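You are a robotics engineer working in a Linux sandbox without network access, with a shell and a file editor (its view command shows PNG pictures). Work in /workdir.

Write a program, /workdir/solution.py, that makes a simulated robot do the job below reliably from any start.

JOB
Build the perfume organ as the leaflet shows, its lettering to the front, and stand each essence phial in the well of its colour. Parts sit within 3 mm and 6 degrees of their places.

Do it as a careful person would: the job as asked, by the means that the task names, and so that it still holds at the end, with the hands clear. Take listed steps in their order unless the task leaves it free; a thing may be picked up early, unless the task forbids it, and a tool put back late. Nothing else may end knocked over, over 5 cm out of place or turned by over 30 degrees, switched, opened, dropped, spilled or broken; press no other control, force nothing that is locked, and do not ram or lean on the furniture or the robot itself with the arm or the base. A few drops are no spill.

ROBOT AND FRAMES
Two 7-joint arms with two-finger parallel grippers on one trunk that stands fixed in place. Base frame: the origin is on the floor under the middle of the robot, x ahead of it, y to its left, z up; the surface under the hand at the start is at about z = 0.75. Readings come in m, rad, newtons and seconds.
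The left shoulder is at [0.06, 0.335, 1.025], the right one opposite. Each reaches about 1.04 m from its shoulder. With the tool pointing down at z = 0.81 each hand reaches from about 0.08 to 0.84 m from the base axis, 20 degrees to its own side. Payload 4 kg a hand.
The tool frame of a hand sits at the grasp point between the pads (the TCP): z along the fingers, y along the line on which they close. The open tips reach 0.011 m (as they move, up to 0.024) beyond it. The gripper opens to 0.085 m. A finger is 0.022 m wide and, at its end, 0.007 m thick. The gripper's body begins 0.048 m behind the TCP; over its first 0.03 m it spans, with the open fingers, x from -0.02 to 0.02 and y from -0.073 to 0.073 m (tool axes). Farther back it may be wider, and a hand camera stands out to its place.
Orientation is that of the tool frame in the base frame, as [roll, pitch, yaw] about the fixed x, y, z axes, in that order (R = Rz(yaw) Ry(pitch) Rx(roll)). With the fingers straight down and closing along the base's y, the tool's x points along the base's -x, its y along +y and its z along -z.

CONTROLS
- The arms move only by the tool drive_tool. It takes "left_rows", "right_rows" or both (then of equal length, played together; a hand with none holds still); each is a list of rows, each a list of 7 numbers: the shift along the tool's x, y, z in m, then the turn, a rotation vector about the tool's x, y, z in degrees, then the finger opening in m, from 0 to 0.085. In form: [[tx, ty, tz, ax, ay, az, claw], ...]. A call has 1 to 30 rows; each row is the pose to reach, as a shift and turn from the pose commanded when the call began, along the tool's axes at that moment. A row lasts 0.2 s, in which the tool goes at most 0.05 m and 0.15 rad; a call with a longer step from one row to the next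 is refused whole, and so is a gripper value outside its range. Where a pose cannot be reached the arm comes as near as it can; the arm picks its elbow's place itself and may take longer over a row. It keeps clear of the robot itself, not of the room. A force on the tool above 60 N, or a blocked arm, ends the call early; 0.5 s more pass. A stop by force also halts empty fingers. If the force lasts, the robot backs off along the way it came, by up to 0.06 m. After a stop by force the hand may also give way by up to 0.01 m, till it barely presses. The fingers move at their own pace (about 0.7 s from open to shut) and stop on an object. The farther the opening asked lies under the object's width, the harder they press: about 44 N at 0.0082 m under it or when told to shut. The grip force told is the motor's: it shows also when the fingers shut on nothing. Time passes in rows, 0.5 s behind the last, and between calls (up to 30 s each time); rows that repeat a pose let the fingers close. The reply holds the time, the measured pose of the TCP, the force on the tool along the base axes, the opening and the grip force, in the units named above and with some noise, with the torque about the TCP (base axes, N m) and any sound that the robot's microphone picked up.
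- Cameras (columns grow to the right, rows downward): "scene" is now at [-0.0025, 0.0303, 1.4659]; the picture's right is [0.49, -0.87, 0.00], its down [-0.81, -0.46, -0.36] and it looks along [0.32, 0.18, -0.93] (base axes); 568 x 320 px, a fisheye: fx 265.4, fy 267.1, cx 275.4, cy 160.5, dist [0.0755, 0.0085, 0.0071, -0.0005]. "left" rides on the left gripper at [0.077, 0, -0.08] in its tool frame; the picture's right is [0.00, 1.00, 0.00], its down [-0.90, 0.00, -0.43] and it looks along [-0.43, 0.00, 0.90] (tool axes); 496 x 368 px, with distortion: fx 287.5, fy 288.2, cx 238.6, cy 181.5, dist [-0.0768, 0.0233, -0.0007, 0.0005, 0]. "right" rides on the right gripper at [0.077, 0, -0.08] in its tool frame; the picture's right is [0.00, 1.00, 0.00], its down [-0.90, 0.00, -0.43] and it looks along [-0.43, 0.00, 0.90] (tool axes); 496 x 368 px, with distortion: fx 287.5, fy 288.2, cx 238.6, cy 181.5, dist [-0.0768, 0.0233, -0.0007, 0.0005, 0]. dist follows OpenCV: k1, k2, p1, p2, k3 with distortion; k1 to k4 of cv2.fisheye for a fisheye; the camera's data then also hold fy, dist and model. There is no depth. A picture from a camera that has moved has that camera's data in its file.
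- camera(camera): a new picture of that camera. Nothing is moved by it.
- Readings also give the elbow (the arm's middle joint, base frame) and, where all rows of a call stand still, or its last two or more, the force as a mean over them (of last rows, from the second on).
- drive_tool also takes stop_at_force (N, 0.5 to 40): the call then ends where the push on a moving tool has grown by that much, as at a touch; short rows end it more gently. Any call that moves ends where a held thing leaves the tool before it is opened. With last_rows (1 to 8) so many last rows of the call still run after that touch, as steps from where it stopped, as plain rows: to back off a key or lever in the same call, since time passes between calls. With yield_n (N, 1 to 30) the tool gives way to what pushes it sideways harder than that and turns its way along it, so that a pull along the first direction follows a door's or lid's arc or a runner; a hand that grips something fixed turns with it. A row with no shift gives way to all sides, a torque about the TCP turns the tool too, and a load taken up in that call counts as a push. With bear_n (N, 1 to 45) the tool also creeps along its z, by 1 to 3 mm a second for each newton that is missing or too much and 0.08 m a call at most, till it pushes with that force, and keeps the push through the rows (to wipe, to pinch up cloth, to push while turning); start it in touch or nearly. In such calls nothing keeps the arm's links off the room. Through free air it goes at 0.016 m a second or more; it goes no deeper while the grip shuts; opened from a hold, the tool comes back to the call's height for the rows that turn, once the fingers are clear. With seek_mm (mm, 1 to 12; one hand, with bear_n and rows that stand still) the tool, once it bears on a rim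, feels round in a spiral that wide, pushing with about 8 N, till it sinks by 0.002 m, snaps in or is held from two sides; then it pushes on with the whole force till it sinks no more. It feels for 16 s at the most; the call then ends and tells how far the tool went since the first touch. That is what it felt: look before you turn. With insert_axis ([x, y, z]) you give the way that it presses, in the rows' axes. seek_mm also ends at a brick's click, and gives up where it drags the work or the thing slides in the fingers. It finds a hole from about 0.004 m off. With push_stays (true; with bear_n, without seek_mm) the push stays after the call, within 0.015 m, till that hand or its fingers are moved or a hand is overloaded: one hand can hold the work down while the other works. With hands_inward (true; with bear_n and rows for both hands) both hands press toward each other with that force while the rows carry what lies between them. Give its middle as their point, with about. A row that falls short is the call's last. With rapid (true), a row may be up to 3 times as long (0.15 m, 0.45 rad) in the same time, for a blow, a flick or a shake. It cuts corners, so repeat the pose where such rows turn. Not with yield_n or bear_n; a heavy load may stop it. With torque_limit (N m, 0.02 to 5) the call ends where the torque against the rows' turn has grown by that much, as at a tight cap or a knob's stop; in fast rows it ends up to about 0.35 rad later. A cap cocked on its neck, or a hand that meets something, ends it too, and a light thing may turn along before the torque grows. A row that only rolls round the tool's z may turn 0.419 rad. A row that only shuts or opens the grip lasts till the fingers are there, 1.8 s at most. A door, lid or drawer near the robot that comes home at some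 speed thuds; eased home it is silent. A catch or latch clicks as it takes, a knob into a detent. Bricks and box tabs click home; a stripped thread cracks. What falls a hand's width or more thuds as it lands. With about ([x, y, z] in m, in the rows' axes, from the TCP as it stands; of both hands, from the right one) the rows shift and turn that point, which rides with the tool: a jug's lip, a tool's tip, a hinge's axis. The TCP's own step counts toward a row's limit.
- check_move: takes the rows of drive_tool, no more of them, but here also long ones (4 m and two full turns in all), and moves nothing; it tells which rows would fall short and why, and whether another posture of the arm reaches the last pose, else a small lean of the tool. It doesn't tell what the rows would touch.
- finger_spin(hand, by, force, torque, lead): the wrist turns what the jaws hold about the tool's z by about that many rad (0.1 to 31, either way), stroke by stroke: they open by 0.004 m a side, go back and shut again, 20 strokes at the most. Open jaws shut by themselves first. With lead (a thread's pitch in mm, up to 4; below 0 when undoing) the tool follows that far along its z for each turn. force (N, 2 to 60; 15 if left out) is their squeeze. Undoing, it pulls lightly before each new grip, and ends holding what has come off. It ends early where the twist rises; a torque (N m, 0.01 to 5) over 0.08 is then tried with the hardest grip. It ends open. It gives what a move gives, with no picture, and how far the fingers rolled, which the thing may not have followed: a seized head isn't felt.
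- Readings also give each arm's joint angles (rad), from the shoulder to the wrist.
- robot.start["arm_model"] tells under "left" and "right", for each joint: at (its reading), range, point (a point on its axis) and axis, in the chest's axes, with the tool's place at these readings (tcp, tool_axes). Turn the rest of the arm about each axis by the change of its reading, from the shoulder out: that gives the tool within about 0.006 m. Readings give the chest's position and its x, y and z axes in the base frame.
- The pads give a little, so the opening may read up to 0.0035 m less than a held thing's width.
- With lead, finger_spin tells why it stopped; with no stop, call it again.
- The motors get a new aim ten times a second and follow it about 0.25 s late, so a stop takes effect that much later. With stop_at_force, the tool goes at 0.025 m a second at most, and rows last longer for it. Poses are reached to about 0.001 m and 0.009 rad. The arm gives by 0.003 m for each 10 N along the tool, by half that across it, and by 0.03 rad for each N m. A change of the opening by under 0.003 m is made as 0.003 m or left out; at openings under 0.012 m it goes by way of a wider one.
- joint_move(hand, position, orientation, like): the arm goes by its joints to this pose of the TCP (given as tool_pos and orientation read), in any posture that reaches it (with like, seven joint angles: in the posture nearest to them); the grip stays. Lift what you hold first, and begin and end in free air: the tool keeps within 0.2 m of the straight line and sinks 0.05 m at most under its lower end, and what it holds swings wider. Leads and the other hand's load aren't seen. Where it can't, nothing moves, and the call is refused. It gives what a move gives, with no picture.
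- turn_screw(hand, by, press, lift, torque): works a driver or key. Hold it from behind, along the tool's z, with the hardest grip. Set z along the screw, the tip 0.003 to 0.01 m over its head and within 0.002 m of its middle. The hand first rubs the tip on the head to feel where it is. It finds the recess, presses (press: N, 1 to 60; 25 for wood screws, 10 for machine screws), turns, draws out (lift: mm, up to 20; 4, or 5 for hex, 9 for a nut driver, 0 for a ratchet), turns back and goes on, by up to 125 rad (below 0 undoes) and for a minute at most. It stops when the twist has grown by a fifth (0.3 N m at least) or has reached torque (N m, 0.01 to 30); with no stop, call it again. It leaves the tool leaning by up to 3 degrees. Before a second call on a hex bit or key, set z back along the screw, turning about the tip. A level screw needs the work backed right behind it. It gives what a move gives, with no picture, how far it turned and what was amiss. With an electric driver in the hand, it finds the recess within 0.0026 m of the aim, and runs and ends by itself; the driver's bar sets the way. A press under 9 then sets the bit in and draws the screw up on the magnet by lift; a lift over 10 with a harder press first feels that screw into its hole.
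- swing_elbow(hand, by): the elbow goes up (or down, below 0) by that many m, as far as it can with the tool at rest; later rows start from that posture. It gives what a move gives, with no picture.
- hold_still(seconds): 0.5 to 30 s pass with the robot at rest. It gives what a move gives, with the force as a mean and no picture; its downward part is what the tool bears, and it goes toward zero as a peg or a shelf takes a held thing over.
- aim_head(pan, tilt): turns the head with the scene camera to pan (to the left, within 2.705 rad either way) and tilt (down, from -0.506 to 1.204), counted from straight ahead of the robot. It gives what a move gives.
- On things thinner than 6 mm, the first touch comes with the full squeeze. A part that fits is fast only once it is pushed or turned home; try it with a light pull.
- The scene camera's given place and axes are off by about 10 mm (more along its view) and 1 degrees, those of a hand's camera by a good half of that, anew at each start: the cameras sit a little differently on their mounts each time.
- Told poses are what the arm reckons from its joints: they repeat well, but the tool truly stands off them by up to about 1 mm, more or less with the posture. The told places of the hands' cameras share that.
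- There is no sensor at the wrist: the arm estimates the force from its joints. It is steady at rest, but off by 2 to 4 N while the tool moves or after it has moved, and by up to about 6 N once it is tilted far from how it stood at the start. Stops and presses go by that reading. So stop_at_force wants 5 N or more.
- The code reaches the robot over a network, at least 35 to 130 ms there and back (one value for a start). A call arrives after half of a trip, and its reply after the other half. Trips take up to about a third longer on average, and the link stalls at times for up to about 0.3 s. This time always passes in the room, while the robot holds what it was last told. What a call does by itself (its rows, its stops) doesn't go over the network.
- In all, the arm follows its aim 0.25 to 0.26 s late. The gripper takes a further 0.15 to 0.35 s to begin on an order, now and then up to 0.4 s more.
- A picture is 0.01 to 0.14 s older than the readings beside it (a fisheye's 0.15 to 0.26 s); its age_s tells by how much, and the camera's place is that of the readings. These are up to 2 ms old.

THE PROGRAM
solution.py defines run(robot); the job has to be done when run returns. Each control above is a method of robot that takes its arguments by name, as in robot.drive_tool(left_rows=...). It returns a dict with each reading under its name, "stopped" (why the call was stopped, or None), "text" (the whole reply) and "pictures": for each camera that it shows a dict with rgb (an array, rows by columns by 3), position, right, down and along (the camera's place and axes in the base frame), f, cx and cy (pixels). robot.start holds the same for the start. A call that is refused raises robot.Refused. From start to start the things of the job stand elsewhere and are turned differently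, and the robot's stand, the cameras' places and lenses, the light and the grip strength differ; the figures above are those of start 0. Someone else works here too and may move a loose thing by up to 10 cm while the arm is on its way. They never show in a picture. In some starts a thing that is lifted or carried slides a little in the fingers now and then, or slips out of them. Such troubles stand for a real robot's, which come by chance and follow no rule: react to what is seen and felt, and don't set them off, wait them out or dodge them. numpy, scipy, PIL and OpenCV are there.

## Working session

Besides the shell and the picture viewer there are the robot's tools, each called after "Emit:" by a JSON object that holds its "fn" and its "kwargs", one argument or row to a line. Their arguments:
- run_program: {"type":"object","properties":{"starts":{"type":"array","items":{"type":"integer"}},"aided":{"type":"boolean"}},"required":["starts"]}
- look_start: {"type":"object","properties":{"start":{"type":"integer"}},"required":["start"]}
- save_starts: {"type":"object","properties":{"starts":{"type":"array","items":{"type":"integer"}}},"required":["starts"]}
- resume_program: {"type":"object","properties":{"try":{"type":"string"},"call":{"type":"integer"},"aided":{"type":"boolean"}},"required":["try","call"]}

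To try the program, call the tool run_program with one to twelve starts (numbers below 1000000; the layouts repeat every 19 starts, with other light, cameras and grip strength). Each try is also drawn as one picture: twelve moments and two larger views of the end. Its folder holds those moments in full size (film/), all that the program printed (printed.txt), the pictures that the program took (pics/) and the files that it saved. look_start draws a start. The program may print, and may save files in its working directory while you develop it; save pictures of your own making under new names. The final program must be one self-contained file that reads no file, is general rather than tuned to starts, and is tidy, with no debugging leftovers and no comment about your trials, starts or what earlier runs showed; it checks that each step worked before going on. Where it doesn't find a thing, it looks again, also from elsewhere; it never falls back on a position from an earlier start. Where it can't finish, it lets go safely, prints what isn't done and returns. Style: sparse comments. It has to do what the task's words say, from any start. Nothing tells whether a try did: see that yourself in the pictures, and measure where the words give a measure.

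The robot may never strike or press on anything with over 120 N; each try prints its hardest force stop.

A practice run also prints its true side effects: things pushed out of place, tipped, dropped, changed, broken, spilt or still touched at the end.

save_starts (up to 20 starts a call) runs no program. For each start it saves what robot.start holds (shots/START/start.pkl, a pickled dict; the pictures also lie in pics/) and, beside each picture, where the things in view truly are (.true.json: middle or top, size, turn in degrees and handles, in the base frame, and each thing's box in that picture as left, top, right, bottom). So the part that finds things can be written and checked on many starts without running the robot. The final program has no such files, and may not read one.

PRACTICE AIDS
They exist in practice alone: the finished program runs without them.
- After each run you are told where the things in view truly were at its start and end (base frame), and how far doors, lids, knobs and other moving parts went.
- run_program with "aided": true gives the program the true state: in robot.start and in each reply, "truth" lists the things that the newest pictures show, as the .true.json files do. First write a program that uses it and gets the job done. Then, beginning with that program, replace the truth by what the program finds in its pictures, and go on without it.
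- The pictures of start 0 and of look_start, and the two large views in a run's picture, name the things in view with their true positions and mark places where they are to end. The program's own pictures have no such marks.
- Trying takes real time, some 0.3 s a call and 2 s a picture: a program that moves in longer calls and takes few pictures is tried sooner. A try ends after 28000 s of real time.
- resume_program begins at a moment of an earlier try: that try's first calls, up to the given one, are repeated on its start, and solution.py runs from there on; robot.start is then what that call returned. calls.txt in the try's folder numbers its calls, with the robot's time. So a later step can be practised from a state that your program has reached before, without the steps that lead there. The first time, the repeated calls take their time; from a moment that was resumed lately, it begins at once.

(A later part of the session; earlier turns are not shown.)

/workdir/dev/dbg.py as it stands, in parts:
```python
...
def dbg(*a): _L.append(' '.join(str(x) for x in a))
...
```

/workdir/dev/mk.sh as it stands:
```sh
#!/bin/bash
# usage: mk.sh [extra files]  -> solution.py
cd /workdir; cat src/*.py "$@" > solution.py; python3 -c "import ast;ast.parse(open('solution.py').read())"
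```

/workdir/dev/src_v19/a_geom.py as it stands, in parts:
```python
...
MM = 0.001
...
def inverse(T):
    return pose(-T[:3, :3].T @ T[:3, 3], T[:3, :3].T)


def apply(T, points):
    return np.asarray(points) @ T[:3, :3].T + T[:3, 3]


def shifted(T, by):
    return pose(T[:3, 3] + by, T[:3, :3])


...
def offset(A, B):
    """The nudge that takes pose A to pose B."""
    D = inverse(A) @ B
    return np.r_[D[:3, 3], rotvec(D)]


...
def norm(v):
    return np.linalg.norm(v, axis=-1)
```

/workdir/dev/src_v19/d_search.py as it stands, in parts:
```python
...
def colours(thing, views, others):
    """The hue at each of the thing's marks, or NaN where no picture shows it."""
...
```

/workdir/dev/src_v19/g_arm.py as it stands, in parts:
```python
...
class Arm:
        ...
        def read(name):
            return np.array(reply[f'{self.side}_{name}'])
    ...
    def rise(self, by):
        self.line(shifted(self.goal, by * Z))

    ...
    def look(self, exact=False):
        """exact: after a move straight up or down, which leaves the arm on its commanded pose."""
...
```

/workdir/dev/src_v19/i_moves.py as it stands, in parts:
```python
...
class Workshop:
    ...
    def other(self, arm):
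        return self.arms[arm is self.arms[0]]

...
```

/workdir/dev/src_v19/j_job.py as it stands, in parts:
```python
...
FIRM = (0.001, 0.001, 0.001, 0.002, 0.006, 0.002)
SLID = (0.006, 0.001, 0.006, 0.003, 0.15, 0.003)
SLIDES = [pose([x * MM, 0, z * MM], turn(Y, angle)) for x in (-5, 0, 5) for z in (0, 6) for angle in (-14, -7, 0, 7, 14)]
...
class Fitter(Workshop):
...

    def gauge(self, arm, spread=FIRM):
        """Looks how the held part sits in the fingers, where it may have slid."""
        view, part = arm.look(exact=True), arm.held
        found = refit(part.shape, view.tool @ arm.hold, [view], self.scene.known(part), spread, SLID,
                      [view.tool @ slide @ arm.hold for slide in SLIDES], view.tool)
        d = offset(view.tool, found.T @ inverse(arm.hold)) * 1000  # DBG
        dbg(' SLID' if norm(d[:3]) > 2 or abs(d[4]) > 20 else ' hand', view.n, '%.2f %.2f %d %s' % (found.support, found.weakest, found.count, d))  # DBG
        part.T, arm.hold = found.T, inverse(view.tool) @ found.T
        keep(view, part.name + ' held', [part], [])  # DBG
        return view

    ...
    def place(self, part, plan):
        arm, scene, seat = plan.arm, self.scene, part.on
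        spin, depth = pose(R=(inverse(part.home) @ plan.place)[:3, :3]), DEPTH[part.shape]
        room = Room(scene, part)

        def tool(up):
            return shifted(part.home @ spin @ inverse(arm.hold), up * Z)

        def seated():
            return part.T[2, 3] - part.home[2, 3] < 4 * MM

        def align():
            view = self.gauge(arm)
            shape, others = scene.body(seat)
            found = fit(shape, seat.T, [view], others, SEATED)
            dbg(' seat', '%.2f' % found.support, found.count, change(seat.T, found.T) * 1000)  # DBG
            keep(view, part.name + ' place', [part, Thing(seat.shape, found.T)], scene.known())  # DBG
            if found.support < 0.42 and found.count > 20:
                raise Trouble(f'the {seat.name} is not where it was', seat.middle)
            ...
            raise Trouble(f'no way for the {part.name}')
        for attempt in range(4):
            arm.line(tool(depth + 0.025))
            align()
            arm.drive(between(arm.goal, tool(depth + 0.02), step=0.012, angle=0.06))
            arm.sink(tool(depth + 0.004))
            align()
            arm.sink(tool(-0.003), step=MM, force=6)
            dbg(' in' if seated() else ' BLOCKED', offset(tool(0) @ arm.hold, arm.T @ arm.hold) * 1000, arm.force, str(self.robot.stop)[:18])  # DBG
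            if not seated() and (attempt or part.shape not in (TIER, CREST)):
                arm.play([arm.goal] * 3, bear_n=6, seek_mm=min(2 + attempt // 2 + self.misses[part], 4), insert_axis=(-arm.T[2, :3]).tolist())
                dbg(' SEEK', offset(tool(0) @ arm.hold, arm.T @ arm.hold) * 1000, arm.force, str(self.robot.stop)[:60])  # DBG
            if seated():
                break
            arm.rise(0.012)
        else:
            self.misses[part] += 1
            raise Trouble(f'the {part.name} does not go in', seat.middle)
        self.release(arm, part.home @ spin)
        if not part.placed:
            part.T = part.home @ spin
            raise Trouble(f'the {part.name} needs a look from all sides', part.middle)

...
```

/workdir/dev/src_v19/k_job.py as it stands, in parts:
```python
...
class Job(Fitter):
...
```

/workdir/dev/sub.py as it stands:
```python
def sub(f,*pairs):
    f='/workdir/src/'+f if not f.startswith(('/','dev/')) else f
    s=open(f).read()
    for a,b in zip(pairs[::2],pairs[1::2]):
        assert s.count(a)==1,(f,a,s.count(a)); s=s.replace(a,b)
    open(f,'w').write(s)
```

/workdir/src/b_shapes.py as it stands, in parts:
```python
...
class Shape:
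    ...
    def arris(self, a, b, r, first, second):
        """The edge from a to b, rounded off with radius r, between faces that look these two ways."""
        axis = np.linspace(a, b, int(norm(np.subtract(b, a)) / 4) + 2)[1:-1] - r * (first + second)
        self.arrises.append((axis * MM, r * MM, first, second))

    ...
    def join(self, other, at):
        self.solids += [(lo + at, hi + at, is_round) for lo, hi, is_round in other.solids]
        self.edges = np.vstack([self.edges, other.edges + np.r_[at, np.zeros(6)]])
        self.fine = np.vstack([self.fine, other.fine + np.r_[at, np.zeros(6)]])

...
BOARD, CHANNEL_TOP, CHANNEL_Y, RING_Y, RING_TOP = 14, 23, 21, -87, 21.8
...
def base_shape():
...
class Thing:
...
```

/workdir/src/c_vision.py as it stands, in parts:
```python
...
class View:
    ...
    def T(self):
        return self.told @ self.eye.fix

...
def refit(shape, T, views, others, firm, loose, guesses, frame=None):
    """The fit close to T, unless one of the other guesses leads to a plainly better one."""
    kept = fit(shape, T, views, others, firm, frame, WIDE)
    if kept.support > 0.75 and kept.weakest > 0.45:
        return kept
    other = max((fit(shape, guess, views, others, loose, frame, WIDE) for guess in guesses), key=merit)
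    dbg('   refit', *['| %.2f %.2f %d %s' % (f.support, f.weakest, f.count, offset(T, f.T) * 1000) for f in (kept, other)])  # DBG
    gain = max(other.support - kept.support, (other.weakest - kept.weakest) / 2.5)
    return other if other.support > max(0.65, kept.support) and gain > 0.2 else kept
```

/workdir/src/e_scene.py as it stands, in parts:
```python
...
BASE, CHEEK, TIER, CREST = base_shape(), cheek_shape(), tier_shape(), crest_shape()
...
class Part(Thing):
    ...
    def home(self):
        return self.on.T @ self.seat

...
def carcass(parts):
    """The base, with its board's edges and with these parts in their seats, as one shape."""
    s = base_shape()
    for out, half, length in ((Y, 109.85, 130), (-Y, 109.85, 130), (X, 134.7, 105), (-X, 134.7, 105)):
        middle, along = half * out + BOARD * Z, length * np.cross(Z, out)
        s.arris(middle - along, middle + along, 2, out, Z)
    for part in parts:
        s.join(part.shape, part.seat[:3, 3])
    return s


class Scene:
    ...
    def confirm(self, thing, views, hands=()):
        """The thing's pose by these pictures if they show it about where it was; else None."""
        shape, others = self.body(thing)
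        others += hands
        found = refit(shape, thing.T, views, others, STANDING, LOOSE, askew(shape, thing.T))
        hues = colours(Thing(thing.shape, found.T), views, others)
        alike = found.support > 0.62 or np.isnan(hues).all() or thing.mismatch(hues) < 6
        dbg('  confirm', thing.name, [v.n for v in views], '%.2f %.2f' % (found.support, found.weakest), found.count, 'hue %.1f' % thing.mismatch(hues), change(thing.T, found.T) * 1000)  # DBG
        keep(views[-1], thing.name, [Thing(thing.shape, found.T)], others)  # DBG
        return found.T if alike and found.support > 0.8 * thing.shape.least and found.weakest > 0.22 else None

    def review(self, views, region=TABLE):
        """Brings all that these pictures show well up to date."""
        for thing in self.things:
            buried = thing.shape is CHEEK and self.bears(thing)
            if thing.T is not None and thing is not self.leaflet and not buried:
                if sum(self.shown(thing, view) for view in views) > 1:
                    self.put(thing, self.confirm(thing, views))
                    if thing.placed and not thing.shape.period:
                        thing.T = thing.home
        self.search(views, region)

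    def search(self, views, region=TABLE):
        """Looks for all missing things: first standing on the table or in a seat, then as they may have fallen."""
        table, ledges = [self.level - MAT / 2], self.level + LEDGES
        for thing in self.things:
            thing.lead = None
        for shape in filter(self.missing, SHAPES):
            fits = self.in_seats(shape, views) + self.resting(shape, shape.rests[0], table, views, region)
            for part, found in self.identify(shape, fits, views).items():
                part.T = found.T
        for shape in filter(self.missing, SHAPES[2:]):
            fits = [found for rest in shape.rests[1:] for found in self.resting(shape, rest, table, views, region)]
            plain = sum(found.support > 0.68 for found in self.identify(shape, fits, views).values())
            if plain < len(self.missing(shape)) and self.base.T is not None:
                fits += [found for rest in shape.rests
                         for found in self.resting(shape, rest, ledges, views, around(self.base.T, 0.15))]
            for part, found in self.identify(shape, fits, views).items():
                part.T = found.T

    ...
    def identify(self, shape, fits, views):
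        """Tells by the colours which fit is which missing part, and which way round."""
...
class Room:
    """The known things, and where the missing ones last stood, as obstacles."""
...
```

```bash
cd /workdir; python3 - <<'E'
exec(open('/workdir/dev/sub.py').read())
sub('e_scene.py','''    """The base, with its board's edges and with these parts in their seats, as one shape."""
    s = base_shape()
    for out, half, length in ((Y, 109.85, 130), (-Y, 109.85, 130), (X, 134.7, 105), (-X, 134.7, 105)):
        middle, along = half * out + BOARD * Z, length * np.cross(Z, out)
        s.arris(middle - along, middle + along, 2, out, Z)
    for part in parts:
        s.join(part.shape, part.seat[:3, 3])
''','''    """The base with these parts in their seats, as one shape; till both cheeks stand, the board's edges count too."""
    s = base_shape()
    for part in parts:
        s.join(part.shape, part.seat[:3, 3])
    if len(parts) < 2:
        for out, half, length in ((Y, 109.85, 130), (-Y, 109.85, 130), (X, 134.7, 105), (-X, 134.7, 105)):
            middle, along = half * out + BOARD * Z, length * np.cross(Z, out)
            s.arris(middle - along, middle + along, 2, out, Z)
''',
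'''        hues = colours(Thing(thing.shape, found.T), views, others)
        alike =''','''        if found.count < 10:
            return thing.T
        hues = colours(Thing(thing.shape, found.T), views, others)
        alike =''',
'''"""The thing's pose by these pictures if they show it about where it was; else None."""''',
'''"""The thing's pose by these pictures, or None if they show that it is no longer about where it was."""''',
'''        for thing in self.things:
            buried =''','''        for thing in sorted(self.things, key=lambda thing: thing.shape is not CHEEK):
            buried =''',
'''            for part, found in self.identify(shape, fits, views).items():
                part.T = found.T

    def in_seats''','''            for part, found in self.identify(shape, fits, views).items():
                part.T = found.T
        # The cheeks are alike: each is named after the channel that it stands in.
        a, b = self.steps[0]
        if a.ready and any(T is not None and norm((T - home)[:3, 3]) < 0.02 for T, home in ((a.T, b.home), (b.T, a.home))):
            a.T, a.last, b.T, b.last = b.T, b.last, a.T, a.last

    def in_seats''')
sub('c_vision.py','''    return other if other.support > max(0.65, kept.support) and gain > 0.2 else kept''',
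'''    plain = gain > np.interp(other.count, (200, 800), (0.2, 0.1))
    return other if plain and other.support > max(0.65, kept.support) else kept''')
sub('j_job.py','''    def gauge(self, arm, spread=FIRM):
        """Looks how the held part sits in the fingers, where it may have slid."""
        view, part = arm.look(exact=True), arm.held''','''    def gauge(self, arm, spread=FIRM, exact=True):
        """Looks how the held part sits in the fingers, where it may have slid."""
        view, part = arm.look(exact), arm.held''',
'''SLID = (''','''TIPPED = (0.001, 0.001, 0.001, 0.002, 0.04, 0.002)
SLID = (''',
'''        room = Room(scene, part)

        def tool(up):
            return shifted(part.home @ spin @ inverse(arm.hold), up * Z)

        def seated():
            return part.T[2, 3] - part.home[2, 3] < 4 * MM
''','''        room, aside = Room(scene, part), np.zeros(3)
        aside += BIAS(part)  # DBG

        def tool(up):
            return shifted(part.home @ shifted(spin, aside) @ inverse(arm.hold), up * Z)

        def seated():
            """A long part that catches at one end tips in the fingers while the hand sinks on."""
            if part.shape.period:
                self.gauge(arm, TIPPED, exact=False)
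            dbg(' high %.1f' % (1000 * apply(part.T - part.home @ spin, part.shape.corners)[:, 2].max()), offset(part.home @ spin, part.T) * 1000) if part.shape.period else 0  # DBG
            return apply(part.T - part.home @ spin, part.shape.corners)[:, 2].max() < 4 * MM
''',
'''            dbg(' in' if seated() else ' BLOCKED', offset(tool(0) @ arm.hold, arm.T @ arm.hold) * 1000, arm.force, str(self.robot.stop)[:18])  # DBG
            if not seated() and (attempt or part.shape not in (TIER, CREST)):
''','''            o = offset(tool(0) @ arm.hold, arm.T @ arm.hold) * 1000  # DBG
            done = seated()
            dbg(' in' if done else ' BLOCKED', o, arm.force, str(self.robot.stop)[:18])  # DBG
            if not done and (attempt or part.shape not in (TIER, CREST)):
''',
'''            if seated():
                break
            arm.rise(0.012)
''','''                done = seated()
            if done:
                break
            if part.shape is CHEEK:
                aside -= 0.015 * offset(part.home, part.T)[3] * Y       # away from the end that caught
            arm.rise(0.012)
''')
open('dev/dbg.py','a').write("def BIAS(part): return np.zeros(3)\n")
E
grep -v "nb " runs/036_start99/log.txt | grep -v -E "^ (hand|seat|grip)" | cut -c1-130 | sed -n 1,40p;  grep -B12 -A25 TROUBLE runs/036_start99/log.txt | cut -c1-120 | grep -v "confirm .* phial"; grep -B12 -A3 TROUBLE runs/036_start101/log.txt | cut -c1-120
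```

```text
  found leaflet 0.83 hue 0.4 lean 60 [610.5 223.9 753.5]
   refit | 0.33 0.19 2496 [ 0.   0.1 -9.2  0.2 -2.9  4.1] | 0.37 0.18 2571 [ -3.6   0.3  -9.7  -7.2 158.9   8.4]
   refit | 0.31 0.15 2461 [-0.3 -0.4 -9.1  0.8  1.1  0.6] | 0.33 0.18 2541 [   0.7   -0.3   -8.9  -20.5 -118.    22. ]
  found left cheek 0.74 hue 0.0 lean 0 [ 522.  -263.6  759. ]
  found green tier 0.90 hue 0.2 lean 0 [351.5 338.3 758.1]
  found pink tier 0.92 hue 0.1 lean 0 [427.4 341.2 758.3]
  found cream tier 0.90 hue 0.2 lean 0 [275.5 335.5 758.1]
  found yellow phial 0.75 hue 0.0 lean 0 [ 426.4 -250.1  759.8]
  found green phial 0.78 hue 0.0 lean 0 [ 354.9 -264.8  760.1]
  found white phial 0.77 hue 0.0 lean 0 [ 295.1 -208.   759.8]
  found orange phial 0.79 hue 0.4 lean 0 [ 408.8 -144.8  759.9]
  found red phial 0.81 hue 0.0 lean 0 [ 292.9 -149.   760.1]
  found purple phial 0.76 hue 0.0 lean 0 [ 415.1 -321.5  759.7]
  found pink phial 0.80 hue 0.0 lean 0 [ 352.9 -205.9  759.7]
  found blue phial 0.75 hue 0.0 lean 0 [ 299.1 -325.7  759.5]
  found brown phial 0.71 hue 0.1 lean 0 [ 357.4 -323.4  760.1]
  found black phial 0.72 hue 0.0 lean 0 [ 297.2 -266.9  760.3]
  found teal phial 0.78 hue 0.0 lean 0 [ 410.8 -203.8  760. ]
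  found grey phial 0.70 hue 0.0 lean 0 [ 350.9 -147.   759.6]
   refit | 0.42 0.46 451 [  0.7  -0.  -10.9  -0.4   0.4   0. ] | 0.98 0.96 126 [   3.8   -0.2  -21.1   12.6 -125.8    0.8]
  found strip pot 0.79 hue 0.2 lean 0 [ 625.3 -114.4  751.7]
  found crest 0.73 hue 0.1 lean 95 [544.2 178.7 759. ]
  found crest 0.73 hue 0.1 lean 95 [544.2 178.7 759. ]
cal left 12 [-3.2 -2.   0.6 -7.3  6.4 -1. ] [371.5  48.5 757.7] -87.83541970485747
cal right 12 [ 2.5  2.5  5.5 -3.9  6.6 11.1] [370.2  48.5 759. ] -87.87457452268066
 sweep for right cheek [ 0.5 -0.3  0.8]
  confirm left cheek [28, 29, 30, 31, 32, 33] 0.78 0.72 1268 hue 0.0 [ 0.2 -0.1 -0.6  1.3  0.6 -0.3]
  confirm yellow phial [28, 29, 30, 31, 32, 33] 0.81 0.77 492 hue 0.3 [ 0.4 -0.1 -0.8 -0.1  0.8 -0. ]
  confirm green phial [28, 29, 30, 31, 32, 33] 0.89 0.87 460 hue 0.5 [ 0.3 -0.3 -0.7 -0.6  4.3 -0.1]
  confirm white phial [28, 29, 30, 31, 32, 33] 0.86 0.81 382 hue 0.0 [ 0.3 -0.4 -0.4  0.3  1.7 -0. ]
  confirm orange phial [28, 29, 30, 31, 32, 33] 0.88 0.86 402 hue 0.4 [ 0.2 -0.1 -0.5  2.4  3.  -0. ]
  confirm red phial [28, 29, 30, 31, 32, 33] 0.92 0.85 199 hue 0.4 [-0.2 -0.1 -0.6  0.7  1.1 -0. ]
   refit | 0.74 0.71 512 [ 0.4 -0.4 -0.8 -1.7  1.5 -0. ] | 0.75 0.71 512 [ -0.4  -0.8  -0.8 -10.2  18.1   1.8]
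  confirm purple phial [28, 29, 30, 31, 32, 33] 0.74 0.71 512 hue 0.0 [ 0.4 -0.4 -0.8 -1.7  1.5 -0. ]
  confirm pink phial [28, 29, 30, 31, 32, 33] 0.90 0.87 411 hue 0.0 [ 0.4 -0.1 -0.5  1.   1.8 -0. ]
  confirm blue phial [28, 29, 30, 31, 32, 33] 0.91 0.88 281 hue 0.1 [ 0.3 -0.4 -0.7 -0.7  1.2 -0. ]
  confirm brown phial [28, 29, 30, 31, 32, 33] 0.79 0.75 451 hue 0.0 [ 0.2 -0.5 -0.6 -2.1  3.2 -0.1]
  confirm black phial [28, 29, 30, 31, 32, 33] 0.82 0.80 368 hue 0.1 [ 0.1 -0.3 -1.  -0.7  2.1 -0.2]
  confirm teal phial [28, 29, 30, 31, 32, 33] 0.82 0.78 491 hue 0.0 [ 0.2 -0.1 -0.7 -0.2  3.2 -0.4]
  confirm grey phial [28, 29, 30, 31, 32, 33] 0.79 0.76 290 hue 0.0 [ 0.2 -0.2  0.   1.   1.2  0. ]
  confirm cream tier [59] 0.99 0.99 162 hue 0.3 [ 0.5 -0.3  0.   0.6  0.  -0.2]
  confirm cream tier [60] 1.00 1.00 137 hue 0.2 [-0.2 -0.2 -0.1 -0.3  0.1  1.1]
 grip 44.0 [ 1.2 -0.4  0.9]
 hand 61 1.00 1.00 119 [ 0.2 -0.  -0.2 -0.2 -0.7  0.8]
 seat 0.91 279 [ 0.1 -0.9 -0.4  0.2 -0.4 -2.1]
 hand 62 1.00 1.00 119 [ 0.  -0.   0.  -0.1 -0.6  0.2]
 seat 0.93 256 [ 0.1  0.2 -0.1  0.2 -0.6 -0. ]
 in [-0.3  0.1  0.2 -1.3  2.  -2. ] [-0.8 -2.1  0.5] stopped in row 18 
  confirm cream tier [63] 0.99 0.97 227 hue 0.1 [ 0.   0.3  0.2  0.3 -0.  -1.5]
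crest left 2.5 right 1.3 call 188
  confirm crest [64] 0.84 1.00 124 hue 0.0 [-0.4  0.5  0.1 -0.4 -0.2  2.1]
  confirm crest [65] 0.81 0.96 122 hue 0.0 [-0.4  0.2 -0.  -0.5 -0.3 -0.1]
TROUBLE 196 ('the fingers meet something at the crest',) None
   refit | 0.70 0.63 887 [-0.8  0.2  0.6  1.1 -1.   4.2] | 0.70 0.62 888 [-0.8  0.   0.7  0.  -1.   3. ]
  confirm base [66, 67, 68, 69, 70, 71] 0.70 0.63 887 hue 0.0 [ 0.1  0.8  0.6 -1.  -1.2  4.2]
  confirm crest [66, 67, 68, 69, 70, 71] 0.81 0.82 1230 hue 0.0 [ 0.2 -0.8  0.6  1.4 -2.2 -0.4]
crest left 8.8 right 1.0 call 212
  confirm crest [72] 0.88 0.99 188 hue 0.0 [ 0.1  0.1  0.1 -0.1  1.5  1.4]
  confirm crest [73] 0.88 0.97 136 hue 0.0 [ 0.1  0.6 -0.  -0.1  0.8  2. ]
  confirm crest [74] 0.75 0.99 126 hue 0.0 [-0.8 -0.2 -0.5 -1.2  0.4 -2.5]
 grip 46.4 [-1.   0.9  1. ]
 SLID 75 0.79 0.95 111 [ -1.9  -0.6   0.6 -23.6  -1.3  -0.3]
  confirm crest [76] 0.85 0.83 157 hue 6.0 [-0.4 -0.8 -0.6 -0.3 -0.2  7. ]
   refit | 0.73 0.74 178 [ 0.   0.4  4.2 -7.3 -3.4 -2.1] | 0.84 0.56 199 [ -0.2  -0.    5.5 -21.6  41.1  -0.8]
  confirm crest [77] 0.73 0.74 178 hue 6.0 [-0.1 -2.9  3.  -5.6 -2.3 -5.7]
   refit | 0.67 0.64 119 [-0.2  0.2  0.8  0.1 -1.6 -2.9] | 0.81 0.56 112 [-0.4  0.3  2.8 33.5 76.7 -2.1]
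  confirm crest [78] 0.67 0.64 119 hue 6.0 [-0.2 -0.5  0.6  0.7  1.3 -3. ]
 grip 12.4 [ 1.6 -0.1 -1.2]
   refit | 0.49 0.42 74 [-0.  -0.2 -1.7  0.5  2.7  0.7] | 0.94 0.70 76 [ 0.5  0.2 -7.3  1.4 -7.7 -1.4]
 SLID 79 0.94 0.70 76 [ 0.1 -0.1  7.   1.4  7.7  1.4]
 seat 0.98 588 [-0.1 -0.2  0.  -0.3 -0.4 -3.4]
 hand 80 0.92 0.63 76 [-0.1 -0.   0.2  0.5 -0.4  0.7]
 seat 0.99 559 [-0.1 -0.1 -0.  -0.3 -0.1 -0.1]
 in [ 0.3  1.  -0.7  6.6  0.5 -5.1] [ 0.2 -0.9  4.7] None
  confirm crest [81] 0.98 0.89 143 hue 6.0 [ 0.3  0.3 -0.9  0.   0.6 -2.2]
yellow phial right 2.3 call 250
    nb green phial 82 0.83 132
   refit | 0.72 0.69 124 [ 0.2 -0.5 -0.1  0.2 -1.6  0.1] | 0.65 0.55 122 [  2.8  -0.5   1.4  -2.4 -81.1   0. ]
  confirm white phial [78] 0.72 0.69 124 hue 0.1 [-0.5  0.1 -0.1 -1.5  0.7  0.1]
 grip 19.9 [ 0.1 -0.8  0.8]
   refit | 0.66 0.63 87 [ 0.1 -0.4  0.  -0.4 -1.5 -0. ] | 0.64 0.63 86 [ 0.1 -0.4  0.3 -1.  -7.1  0.1]
 hand 79 0.66 0.63 87 [-0.  -0.3 -0.   0.4 -1.5  0. ]
 seat 0.94 148 [ 0.1 -0.1  0.1 -0.  -0.2  0.1]
   refit | 0.68 0.65 87 [ 0.1 -0.1 -0.3 -0.5 -0.9 -0. ] | 0.69 0.66 87 [ 0.3 -0.1 -0.7 -1.   1.3 -0. ]
 hand 80 0.68 0.65 87 [-0.1 -0.1  0.3  0.5 -0.9  0. ]
 seat 0.90 134 [-0.1 -0.   0.1 -0.  -0.2  0.4]
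 in [-0.7 -0.4 -1.  -1.  -2.3 -0.9] [-1.  -1.2  3.3] None
   refit | 0.66 0.41 86 [-1.1 -0.7 -0.4 -0.3 -0.3 -0. ] | 0.89 0.85 64 [  2.4  -1.1   2.4 -10.6 -99.2  -0.6]
  confirm white phial [81] 0.89 0.85 64 hue 0.0 [ -1.   -2.5   2.4 -99.7   3.8  -0.6]
TROUBLE 250 ('the white phial needs a look from all sides',) None
  confirm base [82, 83, 84, 85, 86, 87] 0.86 0.81 4032 hue 0.0 [ 0.1 -0.6  0.3 -1.6 -0.3 -3.2]
  confirm green tier [82, 83, 84, 85, 86, 87] 0.94 0.91 1147 hue 0.3 [-0.  -0.1 -0.6 -1.  -0.3 -1. ]
  confirm pink tier [82, 83, 84, 85, 86, 87] 0.98 0.96 1118 hue 0.2 [ 0.1  0.2  0.3 -0.6 -1.6  1.3]
```

```bash
cd /workdir; cat > dev/ck.py <<'E'
def BIAS(part): return np.array([0,-0.0018 if 'left' in part.name else 0.0018,0]) if part.shape is CHEEK else np.zeros(3)
_np=Job.next_part
def _n2(self):
    p=_np(self)
    return p if p is None or p.shape is CHEEK or p.name=='green tier' else None
Job.next_part=_n2
E
dev/mk.sh dev/dbg.py dev/ck.py
```

```text
(no output)
```

Emit:
{"fn": "run_program", "kwargs": {
  "starts": [73,75,59,28],
  "aided": true
}}

```text
start 73: the program ran to its end; ended at 354 s after 176 calls; force stops 0; side effects: none; picture: runs/037_start73/film.png
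truly, at the start (base frame, m): organ base middle [0.388, 0.05, 0.77], turned -90.0 degrees; stepped cheek middle [0.476, -0.268, 0.845], turned -180.0 degrees; stepped cheek middle [0.528, -0.268, 0.845], turned -180.0 degrees; green tier middle [0.379, 0.34, 0.767], turned -90.0 degrees; brown essence phial middle [0.361, -0.322, 0.788], turned -69.0 degrees; black essence phial middle [0.303, -0.263, 0.788], turned -134.0 degrees; teal essence phial middle [0.419, -0.204, 0.788], turned -43.0 degrees; grey essence phial middle [0.361, -0.145, 0.788], turned -108.0 degrees; pink tier middle [0.455, 0.34, 0.767], turned -90.0 degrees; red essence phial middle [0.303, -0.145, 0.788], turned -160.0 degrees; purple essence phial middle [0.419, -0.322, 0.788], turned -17.0 degrees; pink essence phial middle [0.361, -0.217, 0.788], turned 102.0 degrees; blue essence phial middle [0.303, -0.322, 0.788], turned -121.0 degrees; cream tier middle [0.303, 0.34, 0.767], turned -90.0 degrees; yellow essence phial middle [0.419, -0.263, 0.788], turned -30.0 degrees; green essence phial middle [0.361, -0.263, 0.788], turned -82.0 degrees
truly, at the end (base frame, m): organ base middle [0.388, 0.05, 0.77], turned -90.0 degrees; stepped cheek middle [0.41, -0.062, 0.859], turned -90.0 degrees; stepped cheek middle [0.408, 0.162, 0.859], turned -90.0 degrees; green tier middle [0.352, 0.05, 0.801], turned -90.0 degrees; brown essence phial middle [0.361, -0.322, 0.788], turned -69.0 degrees; black essence phial middle [0.303, -0.263, 0.788], turned -134.0 degrees; teal essence phial middle [0.419, -0.204, 0.788], turned -43.0 degrees; grey essence phial middle [0.361, -0.145, 0.788], turned -108.0 degrees; pink tier middle [0.455, 0.34, 0.767], turned -90.0 degrees; red essence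 phial middle [0.303, -0.145, 0.788], turned -160.0 degrees; purple essence phial middle [0.419, -0.322, 0.788], turned -17.0 degrees; pink essence phial middle [0.361, -0.217, 0.788], turned 102.0 degrees; blue essence phial middle [0.303, -0.322, 0.788], turned -121.0 degrees; cream tier middle [0.303, 0.34, 0.767], turned -90.0 degrees; yellow essence phial middle [0.419, -0.263, 0.788], turned -30.0 degrees; green essence phial middle [0.361, -0.263, 0.788], turned -82.0 degrees
Not in place: pink tier, cream tier, crest, yellow phial, green phial, white phial, orange phial, red phial, purple phial, pink phial, blue phial, brown phial, black phial, teal phial, grey phial, strip pot
calls 176 sim 354.3 pics 67 real 332

start 75: the program ran to its end; ended at 380 s after 178 calls; force stops 0; side effects: none; picture: runs/037_start75/film.png
truly, at the start (base frame, m): organ base middle [0.355, 0.049, 0.77], turned -89.0 degrees; stepped cheek middle [0.447, -0.268, 0.845], turned -179.0 degrees; stepped cheek middle [0.499, -0.267, 0.845], turned -179.0 degrees; green tier middle [0.343, 0.339, 0.767], turned -89.0 degrees; brown essence phial middle [0.333, -0.323, 0.788], turned -68.0 degrees; black essence phial middle [0.274, -0.265, 0.788], turned -133.0 degrees; teal essence phial middle [0.389, -0.204, 0.788], turned -42.0 degrees; grey essence phial middle [0.316, -0.144, 0.788], turned -166.0 degrees; pink tier middle [0.419, 0.34, 0.767], turned -89.0 degrees; red essence phial middle [0.273, -0.147, 0.788], turned -159.0 degrees; purple essence phial middle [0.382, -0.331, 0.788], turned 33.0 degrees; pink essence phial middle [0.331, -0.205, 0.788], turned -94.0 degrees; blue essence phial middle [0.275, -0.324, 0.788], turned -120.0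 degrees; cream tier middle [0.267, 0.338, 0.767], turned -89.0 degrees; yellow essence phial middle [0.39, -0.263, 0.788], turned -29.0 degrees; green essence phial middle [0.332, -0.264, 0.788], turned -81.0 degrees
truly, at the end (base frame, m): organ base middle [0.355, 0.049, 0.77], turned -89.0 degrees; stepped cheek middle [0.378, -0.063, 0.859], turned -89.0 degrees; stepped cheek middle [0.375, 0.162, 0.859], turned -89.0 degrees; green tier middle [0.32, 0.049, 0.801], turned -89.0 degrees; brown essence phial middle [0.333, -0.323, 0.788], turned -68.0 degrees; black essence phial middle [0.274, -0.265, 0.788], turned -133.0 degrees; teal essence phial middle [0.389, -0.204, 0.788], turned -42.0 degrees; grey essence phial middle [0.316, -0.144, 0.788], turned -166.0 degrees; pink tier middle [0.419, 0.34, 0.767], turned -89.0 degrees; red essence phial middle [0.273, -0.147, 0.788], turned -159.0 degrees; purple essence phial middle [0.382, -0.331, 0.788], turned 33.0 degrees; pink essence phial middle [0.331, -0.205, 0.788], turned -94.0 degrees; blue essence phial middle [0.275, -0.324, 0.788], turned -120.0 degrees; cream tier middle [0.267, 0.338, 0.767], turned -89.0 degrees; yellow essence phial middle [0.39, -0.263, 0.788], turned -29.0 degrees; green essence phial middle [0.332, -0.264, 0.788], turned -81.0 degrees
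Not in place: pink tier, cream tier, crest, yellow phial, green phial, white phial, orange phial, red phial, purple phial, pink phial, blue phial, brown phial, black phial, teal phial, grey phial, strip pot
calls 178 sim 379.5 pics 64 real 353

start 59: the program ran to its end; ended at 395 s after 180 calls; force stops 0; side effects: none; picture: runs/037_start59/film.png
truly, at the start (base frame, m): organ base middle [0.388, 0.052, 0.77], turned -89.0 degrees; stepped cheek middle [0.482, -0.264, 0.845], turned -179.0 degrees; stepped cheek middle [0.534, -0.263, 0.845], turned -179.0 degrees; green tier middle [0.373, 0.342, 0.767], turned -89.0 degrees; brown essence phial middle [0.371, -0.33, 0.788], turned 118.0 degrees; black essence phial middle [0.309, -0.262, 0.788], turned -133.0 degrees; teal essence phial middle [0.424, -0.201, 0.788], turned -42.0 degrees; grey essence phial middle [0.374, -0.141, 0.788], turned -133.0 degrees; pink tier middle [0.449, 0.344, 0.767], turned -89.0 degrees; red essence phial middle [0.307, -0.144, 0.788], turned -159.0 degrees; purple essence phial middle [0.427, -0.319, 0.788], turned -16.0 degrees; pink essence phial middle [0.366, -0.202, 0.788], turned -94.0 degrees; blue essence phial middle [0.311, -0.321, 0.788], turned -120.0 degrees; cream tier middle [0.237, 0.344, 0.765], turned 84.0 degrees; yellow essence phial middle [0.425, -0.26, 0.788], turned -29.0 degrees; green essence phial middle [0.367, -0.261, 0.788], turned -81.0 degrees
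truly, at the end (base frame, m): organ base middle [0.388, 0.052, 0.77], turned -89.0 degrees; stepped cheek middle [0.407, 0.165, 0.859], turned -89.0 degrees; stepped cheek middle [0.412, -0.059, 0.859], turned -89.0 degrees; green tier middle [0.353, 0.051, 0.801], turned -89.0 degrees; brown essence phial middle [0.371, -0.33, 0.788], turned 118.0 degrees; black essence phial middle [0.309, -0.262, 0.788], turned -133.0 degrees; teal essence phial middle [0.424, -0.201, 0.788], turned -42.0 degrees; grey essence phial middle [0.374, -0.141, 0.788], turned -133.0 degrees; pink tier middle [0.449, 0.344, 0.767], turned -89.0 degrees; red essence phial middle [0.307, -0.144, 0.788], turned -159.0 degrees; purple essence phial middle [0.427, -0.319, 0.788], turned -16.0 degrees; pink essence phial middle [0.366, -0.202, 0.788], turned -94.0 degrees; blue essence phial middle [0.311, -0.321, 0.788], turned -120.0 degrees; cream tier middle [0.237, 0.344, 0.765], turned 84.0 degrees; yellow essence phial middle [0.425, -0.26, 0.788], turned -29.0 degrees; green essence phial middle [0.367, -0.261, 0.788], turned -81.0 degrees
Not in place: pink tier, cream tier, crest, yellow phial, green phial, white phial, orange phial, red phial, purple phial, pink phial, blue phial, brown phial, black phial, teal phial, grey phial, strip pot
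calls 180 sim 395.3 pics 68 real 379

start 28: the program ran to its end; ended at 404 s after 186 calls; force stops 0; side effects: none; picture: runs/037_start28/film.png
truly, at the start (base frame, m): organ base middle [0.442, 0.0, 0.77], turned -90.0 degrees; stepped cheek middle [0.531, -0.318, 0.845], turned -180.0 degrees; stepped cheek middle [0.583, -0.318, 0.845], turned -180.0 degrees; green tier middle [0.433, 0.29, 0.767], turned -90.0 degrees; brown essence phial middle [0.416, -0.372, 0.788], turned -69.0 degrees; black essence phial middle [0.358, -0.313, 0.788], turned -134.0 degrees; teal essence phial middle [0.474, -0.254, 0.788], turned -43.0 degrees; grey essence phial middle [0.416, -0.195, 0.788], turned -108.0 degrees; pink tier middle [0.509, 0.29, 0.767], turned -90.0 degrees; red essence phial middle [0.358, -0.195, 0.788], turned -160.0 degrees; purple essence phial middle [0.474, -0.372, 0.788], turned -17.0 degrees; pink essence phial middle [0.416, -0.254, 0.788], turned -95.0 degrees; blue essence phial middle [0.342, -0.36, 0.788], turned -167.0 degrees; cream tier middle [0.347, 0.308, 0.767], turned -90.0 degrees; yellow essence phial middle [0.474, -0.313, 0.788], turned -30.0 degrees; green essence phial middle [0.416, -0.313, 0.788], turned -82.0 degrees
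truly, at the end (base frame, m): organ base middle [0.443, 0.0, 0.77], turned -90.0 degrees; stepped cheek middle [0.463, 0.112, 0.859], turned -90.0 degrees; stepped cheek middle [0.464, -0.112, 0.859], turned -90.0 degrees; green tier middle [0.406, -0.001, 0.801], turned -90.0 degrees; brown essence phial middle [0.416, -0.372, 0.788], turned -69.0 degrees; black essence phial middle [0.358, -0.313, 0.788], turned -134.0 degrees; teal essence phial middle [0.474, -0.254, 0.788], turned -43.0 degrees; grey essence phial middle [0.416, -0.195, 0.788], turned -108.0 degrees; pink tier middle [0.509, 0.29, 0.767], turned -90.0 degrees; red essence phial middle [0.358, -0.195, 0.788], turned -160.0 degrees; purple essence phial middle [0.474, -0.372, 0.788], turned -17.0 degrees; pink essence phial middle [0.416, -0.254, 0.788], turned -95.0 degrees; blue essence phial middle [0.342, -0.36, 0.788], turned -167.0 degrees; cream tier middle [0.347, 0.308, 0.767], turned -90.0 degrees; yellow essence phial middle [0.474, -0.313, 0.788], turned -30.0 degrees; green essence phial middle [0.416, -0.313, 0.788], turned -82.0 degrees
Not in place: pink tier, cream tier, crest, yellow phial, green phial, white phial, orange phial, red phial, purple phial, pink phial, blue phial, brown phial, black phial, teal phial, grey phial, strip pot
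calls 186 sim 404.4 pics 64 real 361
```

```bash
cd /workdir; for d in runs/037*; do echo == $d; grep -E "call|high|BLOCKED| in |SEEK|TROUBLE|SLID|confirm .* cheek \[[0-9]+\]" $d/log.txt | cut -c1-110; done
```

```text
== runs/037_start28
left cheek right 2.3 call 83
  confirm left cheek [28] 0.78 0.75 191 hue 0.0 [-0.1 -1.3 -0.2  0.1 -0.2  1.5]
  confirm left cheek [29] 0.71 0.69 187 hue 0.2 [ 0.4  0.3  0.2  0.5 -0.8 -5.8]
  confirm left cheek [30] 0.67 0.58 185 hue 0.2 [ 0.2 -0.2 -0.3  0.8 -0.  -1.8]
 SLID 33 0.76 0.73 128 [-0.4 -0.1 -0.2 -0.4 26.9  0.2]
 high 9.3 [  0.3  -2.4   7.2 -26.   -0.4   2.1]
 BLOCKED [ 0.6  2.5  6.4  3.9 -0.2  1.8] [0.9 0.9 1.8] stopped in row 12 
 SEEK [ -0.6  -0.5   3.9 -40.7  -0.7 -21.7] [1.2 0.3 6.7] None
 SLID 34 0.71 0.69 124 [-0.5 -0.6 -0.1  0.9 21.7 -2.2]
 high 9.6 [  0.2  -3.3   4.7 -60.9  -1.5 -19.5]
 high 0.9 [-0.3 -0.7  0.2 -8.2  4.   1. ]
 in [-0.2  0.9 -0.   1.6  3.9 -0.4] [2.3 0.1 5.6] None
  confirm left cheek [38] 0.88 0.82 213 hue 0.1 [ 0.1 -0.1 -0.3 -0.7  1.7  2.9]
right cheek right 2.0 call 115
  confirm right cheek [39] 0.75 0.68 206 hue 0.1 [-0.1 -0.8 -0.1  0.1  1.1  0.9]
  confirm right cheek [40] 0.76 0.68 193 hue 0.2 [ 0.2 -0.1  0.2  0.   0.9  0.2]
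  confirm right cheek [41] 0.68 0.64 186 hue 0.5 [ 0.2 -0.2 -0.   0.1  1.4  0.5]
 SLID 42 0.65 0.65 135 [ 1.6 -0.1  5.3  0.1 -0.7 -0.2]
 high 9.4 [-0.5  2.1  9.1 -3.1 -1.8  0.9]
 BLOCKED [-0.5  0.3  9.2  1.1 -1.4  1.2] [0.3 0.3 2. ] stopped in row 8 (
 SEEK [ 0.   0.6  4.9 31.2  5.7  9.7] [-4.3 -0.1  7.1] None
 SLID 45 0.72 0.67 135 [  0.2   0.3  -0.2  -0.7 -20.1   1.1]
 high 9.1 [-0.5  4.2  4.8 52.   5.5  9. ]
 high 8.3 [-0.3  1.3  7.8  6.1  0.1 -0.1]
 BLOCKED [-0.2  0.   8.   2.  -0.3 -1.1] [-0.6  0.6  0.8] stopped in row 9 (
 SEEK [-0.6  0.2  0.   2.1  3.  -4.5] [-1.   0.9  1.6] stopped in row 3 (right hand): it sank and bears again,
 high 0.2 [-0.5  1.1  0.1  0.9  3.2 -4.6]
  confirm right cheek [50] 0.86 0.79 202 hue 0.1 [ 0.6  0.4  0.1 -0.7  0.6  0.1]
green tier left 1.2 call 147
 high 0.8 [ 0.8 -0.1  0.4  0.5 -3.3 -1.9]
 in [ 0.6  0.   0.6 -0.5 -1.7 -1. ] [ 1.2 -0.3  0. ] stopped in row 19 
look over call 169
== runs/037_start59
left cheek right 2.2 call 73
  confirm left cheek [28] 0.89 0.78 194 hue 0.1 [ 0.7  0.9 -0.4  0.2 -0.9 -5.4]
  confirm left cheek [29] 0.77 0.65 166 hue 0.0 [ 0.1  0.1 -0.4 -0.6 -0.1  1.5]
  confirm left cheek [30] 0.76 0.62 154 hue 0.6 [-0.1 -0.3 -0.4 -1.7 -0.7 -0.6]
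 SLID 33 0.84 0.56 106 [-0.8  0.  -0.1 -0.2 27.9  0.4]
 high 6.3 [ -0.2  -3.1   3.8 -30.8   3.4  -2.9]
 BLOCKED [-0.   0.4  2.7 -2.2  2.9 -4. ] [-1.3  0.6  1.2] stopped in row 15 
 SEEK [ -0.1  -4.    2.7 -27.2   9.1  -7.8] [ 1.2 -0.1  5.8] None
 high 7.4 [  0.1  -6.7   4.2 -39.8   7.8  -8. ]
 SLID 37 0.84 0.50 105 [-0.8  0.  -0.2 -0.3 31.1  0.6]
 high 7.0 [  0.1  -3.8   3.9 -37.9   2.5   2.8]
 BLOCKED [ 0.5 -0.6  2.6 -7.5  0.9  1.7] [0.3 1.  1.9] stopped in row 14 
 SEEK [ -0.8  -2.6   2.7 -26.5  -1.3  -8.3] [ 1.2 -0.6  6.4] None
 high 6.8 [ -0.4  -4.4   3.9 -36.4  -2.1  -6.4]
 SLID 41 0.74 0.27 103 [-0.9  0.  -0.2 -0.1 38.4  0.3]
 high 6.7 [  0.3  -3.1   3.7 -37.1   2.2  -0.4]
 BLOCKED [ 0.3 -0.2  2.9  0.8  1.6 -0.7] [-0.4 -0.5  0. ] stopped in row 16 
 SEEK [  0.1  -1.1   3.2 -31.6  16.8  22.1] [-4.2 -1.4  3. ] None
 SLID 42 0.65 0.60 105 [-0.3  0.4 -0.8 -0.2 33.1  1.6]
 high 10.5 [ -0.2  -4.5   5.1 -65.1  17.1  20.2]
 high 0.1 [-0.4  1.3 -0.   1.9  3.6 -0.5]
 in [-0.6  1.   0.   1.6  3.6 -2. ] [-0.1 -0.4  4.5] None
  confirm left cheek [46] 0.93 0.92 187 hue 0.1 [ 1.3  0.3 -0.3  0.1  0.  -2.9]
right cheek right 2.0 call 123
  confirm right cheek [47] 0.81 0.82 194 hue 0.0 [ 0.7  1.2 -0.4 -0.3 -0.8 -3.6]
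  confirm right cheek [48] 0.79 0.62 167 hue 0.1 [-0.2  0.  -0.1 -0.6  1.   1. ]
  confirm right cheek [49] 0.75 0.45 154 hue 0.4 [ 0.1 -0.2  0.  -1.   0.5 -1. ]
 high 8.1 [ 0.1  0.8  8.  -1.4 -6.1  5.1]
 BLOCKED [ 0.1 -0.7  7.8  1.7 -6.4  4.8] [0.  0.1 0.9] stopped in row 9 (
 SEEK [ 0.6 -1.1  0.2 -3.3 -7.1 -1.4] [0.1 0.  1.1] stopped in row 3 (right hand): it sank and bears again, or
 high 0.9 [ 0.2  0.2  0.3 -6.7 -5.7  0.1]
  confirm right cheek [54] 0.90 0.71 195 hue 0.0 [ 0.8 -0.6 -0.2 -1.4  0.9 -2. ]
green tier left 1.3 call 145
 high 1.2 [ 0.6  0.5  0.8  1.8 -2.8  0. ]
 in [ 0.6  0.3  0.6  2.2 -0.6 -1.1] [-0.1 -0.7  3. ] stopped in row 18 
look over call 167
== runs/037_start73
left cheek right 2.3 call 65
  confirm left cheek [28] 0.79 0.79 216 hue 0.2 [ 0.8 -0.2 -0.7  0.1 -0.6 -3.4]
  confirm left cheek [29] 0.75 0.76 209 hue 0.2 [-0.1 -0.1  0.1  0.6  0.8  3.5]
  confirm left cheek [30] 0.65 0.63 184 hue 0.6 [-0.2 -0.1 -0.3  0.   1.4  1.6]
 high 9.6 [  0.6  -3.4   8.7 -10.3  -2.9   3.3]
 BLOCKED [ 0.5 -1.4  8.5 -9.5 -3.1  3.7] [-1.4  0.6  1.2] stopped in row 9 (
 SEEK [ -0.1  -2.9   4.4 -40.4  -2.6  -0.9] [-1.2 -0.6  1.6] stopped in row 3 (right hand): it sank and bears 
 high 9.3 [ -0.   -5.7   4.7 -56.   -3.1  -0.2]
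 high 0.6 [ 0.1 -0.7  0.3 -4.2  4.3  3.1]
 in [ 0.2  0.4  0.1 -0.2  3.9  2.9] [-0.9 -0.1  4.1] None
  confirm left cheek [38] 0.94 0.93 215 hue 0.1 [-0.5  0.1 -0.1 -0.7  1.6  7.6]
right cheek right 2.0 call 97
  confirm right cheek [39] 0.80 0.80 207 hue 0.1 [ 0.9 -0.2 -0.8  0.9 -1.6  2.4]
  confirm right cheek [40] 0.81 0.81 199 hue 0.4 [-0.3 -0.   0.1  0.8  0.   0.5]
  confirm right cheek [41] 0.70 0.65 188 hue 1.0 [-0.  -0.3 -0.4 -0.8  0.4 -1.4]
 SLID 42 0.88 0.81 137 [ 0.7 -0.   2.   0.1  0.6 -0. ]
 high 9.0 [-0.   2.5  8.7  4.2 -1.9 -4.9]
 BLOCKED [-0.   1.2  8.7  8.  -1.  -4.1] [-0.9 -1.   2.1] stopped in row 9 (
 SEEK [ 0.4  1.3  6.1  8.1  9.1 14.7] [-0.9  1.9  4.4] None
 SLID 45 0.75 0.73 137 [  0.6   0.3   0.1  -0.5 -36.7   1.5]
 high 8.7 [-0.2  5.7  4.9 45.3 10.4 13.4]
 high 8.5 [ 0.6  2.   7.9  7.8 -5.1 -5.2]
 BLOCKED [ 0.8  0.6  7.9  4.1 -6.9 -4.2] [-1.5 -1.2  1.1] stopped in row 9 (
 SEEK [ 0.6  1.4  5.6 10.2  1.2 14. ] [1.7 1.3 4.5] None
 SLID 49 0.70 0.67 138 [  0.6   0.2  -0.   -0.6 -37.3   1.8]
 high 8.6 [-0.1  5.1  4.9 45.8  3.  12.7]
 high 0.3 [-0.5  0.6  0.  -2.7  3.3 -3.2]
 in [ -0.5  -0.3  -0.2 -10.    3.   -3.3] [-1.6 -0.5  1.3] stopped in row 16 
  confirm right cheek [53] 0.93 0.92 213 hue 0.1 [ 0.2  0.5  0.2 -1.6  1.6 -3. ]
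green tier left 1.3 call 137
 SLID 57 1.00 1.00 120 [ 0.3  0.   5.1 -0.1  1.3  0.1]
 high 1.4 [-0.   0.4  0.8  4.4 -3.9  3.5]
 in [ 0.3  0.6  0.7  5.5 -4.1  3.8] [ 0.   1.1 -0.3] stopped in row 19 
look over call 159
== runs/037_start75
left cheek right 2.3 call 75
  confirm left cheek [28] 0.79 0.78 230 hue 0.3 [ 0.5 -0.9  0.2  0.4  0.4  0.6]
  confirm left cheek [29] 0.83 0.80 208 hue 0.3 [ 0.1 -0.2  0.1  0.2  1.4  1. ]
  confirm left cheek [30] 0.82 0.77 190 hue 0.5 [-0.1 -0.2  0.1 -0.1  2.3  2.3]
 high 9.0 [ -0.5  -2.4   7.8 -13.9   0.7   3.7]
 BLOCKED [ 0.1 -0.6  7.7 -2.   0.8  4.7] [-1.9 -0.8  1.6] stopped in row 10 
 SEEK [  0.    3.    2.  -17.3   1.   13. ] [-0.6 -1.   6.5] None
 SLID 34 0.82 0.80 130 [-0.8  0.2 -0.9 -0.3 35.5  1.4]
 high 8.5 [ -0.2  -1.    4.2 -52.6   0.6  12.6]
 SLID 37 0.87 0.73 130 [-1.   0.  -0.3  0.3 42.  -0.6]
 high 8.4 [ -0.3  -0.6   4.8 -43.7  -2.5  -5.8]
 BLOCKED [-0.3  2.6  3.3 -2.3 -1.9 -6.5] [-0.7 -0.4  0.7] stopped in row 15 
 SEEK [ 0.7  2.  -0.3 -8.2 -2.4 13. ] [-2.8  0.9  6.2] None
 high -0.1 [-0.1  2.  -0.2  0.6 -2.5 10.9]
  confirm left cheek [39] 0.95 0.93 206 hue 0.0 [ 1.4  0.  -0.3 -0.8  1.2  4.5]
right cheek right 2.0 call 109
  confirm right cheek [40] 0.87 0.85 232 hue 0.0 [ 0.9 -1.2  0.1  0.2 -0.3  4.6]
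  confirm right cheek [41] 0.85 0.86 208 hue 0.1 [-0.   0.1  0.1  0.4  1.1 -0.8]
  confirm right cheek [42] 0.80 0.73 190 hue 0.5 [ 0.1 -0.2 -0.1 -0.1  0.5 -1.5]
 high 9.5 [-0.1  2.8  9.5  0.1 -1.7 -5.1]
 BLOCKED [ 0.2  0.6  9.5 -0.5 -1.6 -4. ] [-1.6  0.1  1.7] stopped in row 5 (
 SEEK [ -0.6   0.5   5.8   3.6   0.6 -14.7] [ 0.1 -2.4  5.7] None
 SLID 46 0.82 0.72 140 [  0.7  -0.3  -0.5   0.9 -45.4  -2.4]
 high 8.8 [ -0.2   5.4   4.9  48.7  -2.5 -13.7]
 high 1.0 [-0.5  0.1  0.4 -7.3 -0.  -0. ]
 in [ 0.1 -0.6  0.1  0.5 -0.7  0.6] [-0.9  0.1  1.5] stopped in row 16 
  confirm right cheek [50] 0.91 0.92 198 hue 0.0 [ 0.1  0.1 -0.  -1.2  0.8 -2.6]
green tier left 1.3 call 139
 high 1.0 [ 0.2  0.3  0.5  0.5 -3.3  4.6]
 in [ 0.4  0.4  0.7 -0.1 -2.4  4.2] [-0.9  0.7  2. ] stopped in row 19 
look over call 161
```

```bash
cd /workdir; dev/mk.sh dev/dbg.py
```

```text
(no output)
```

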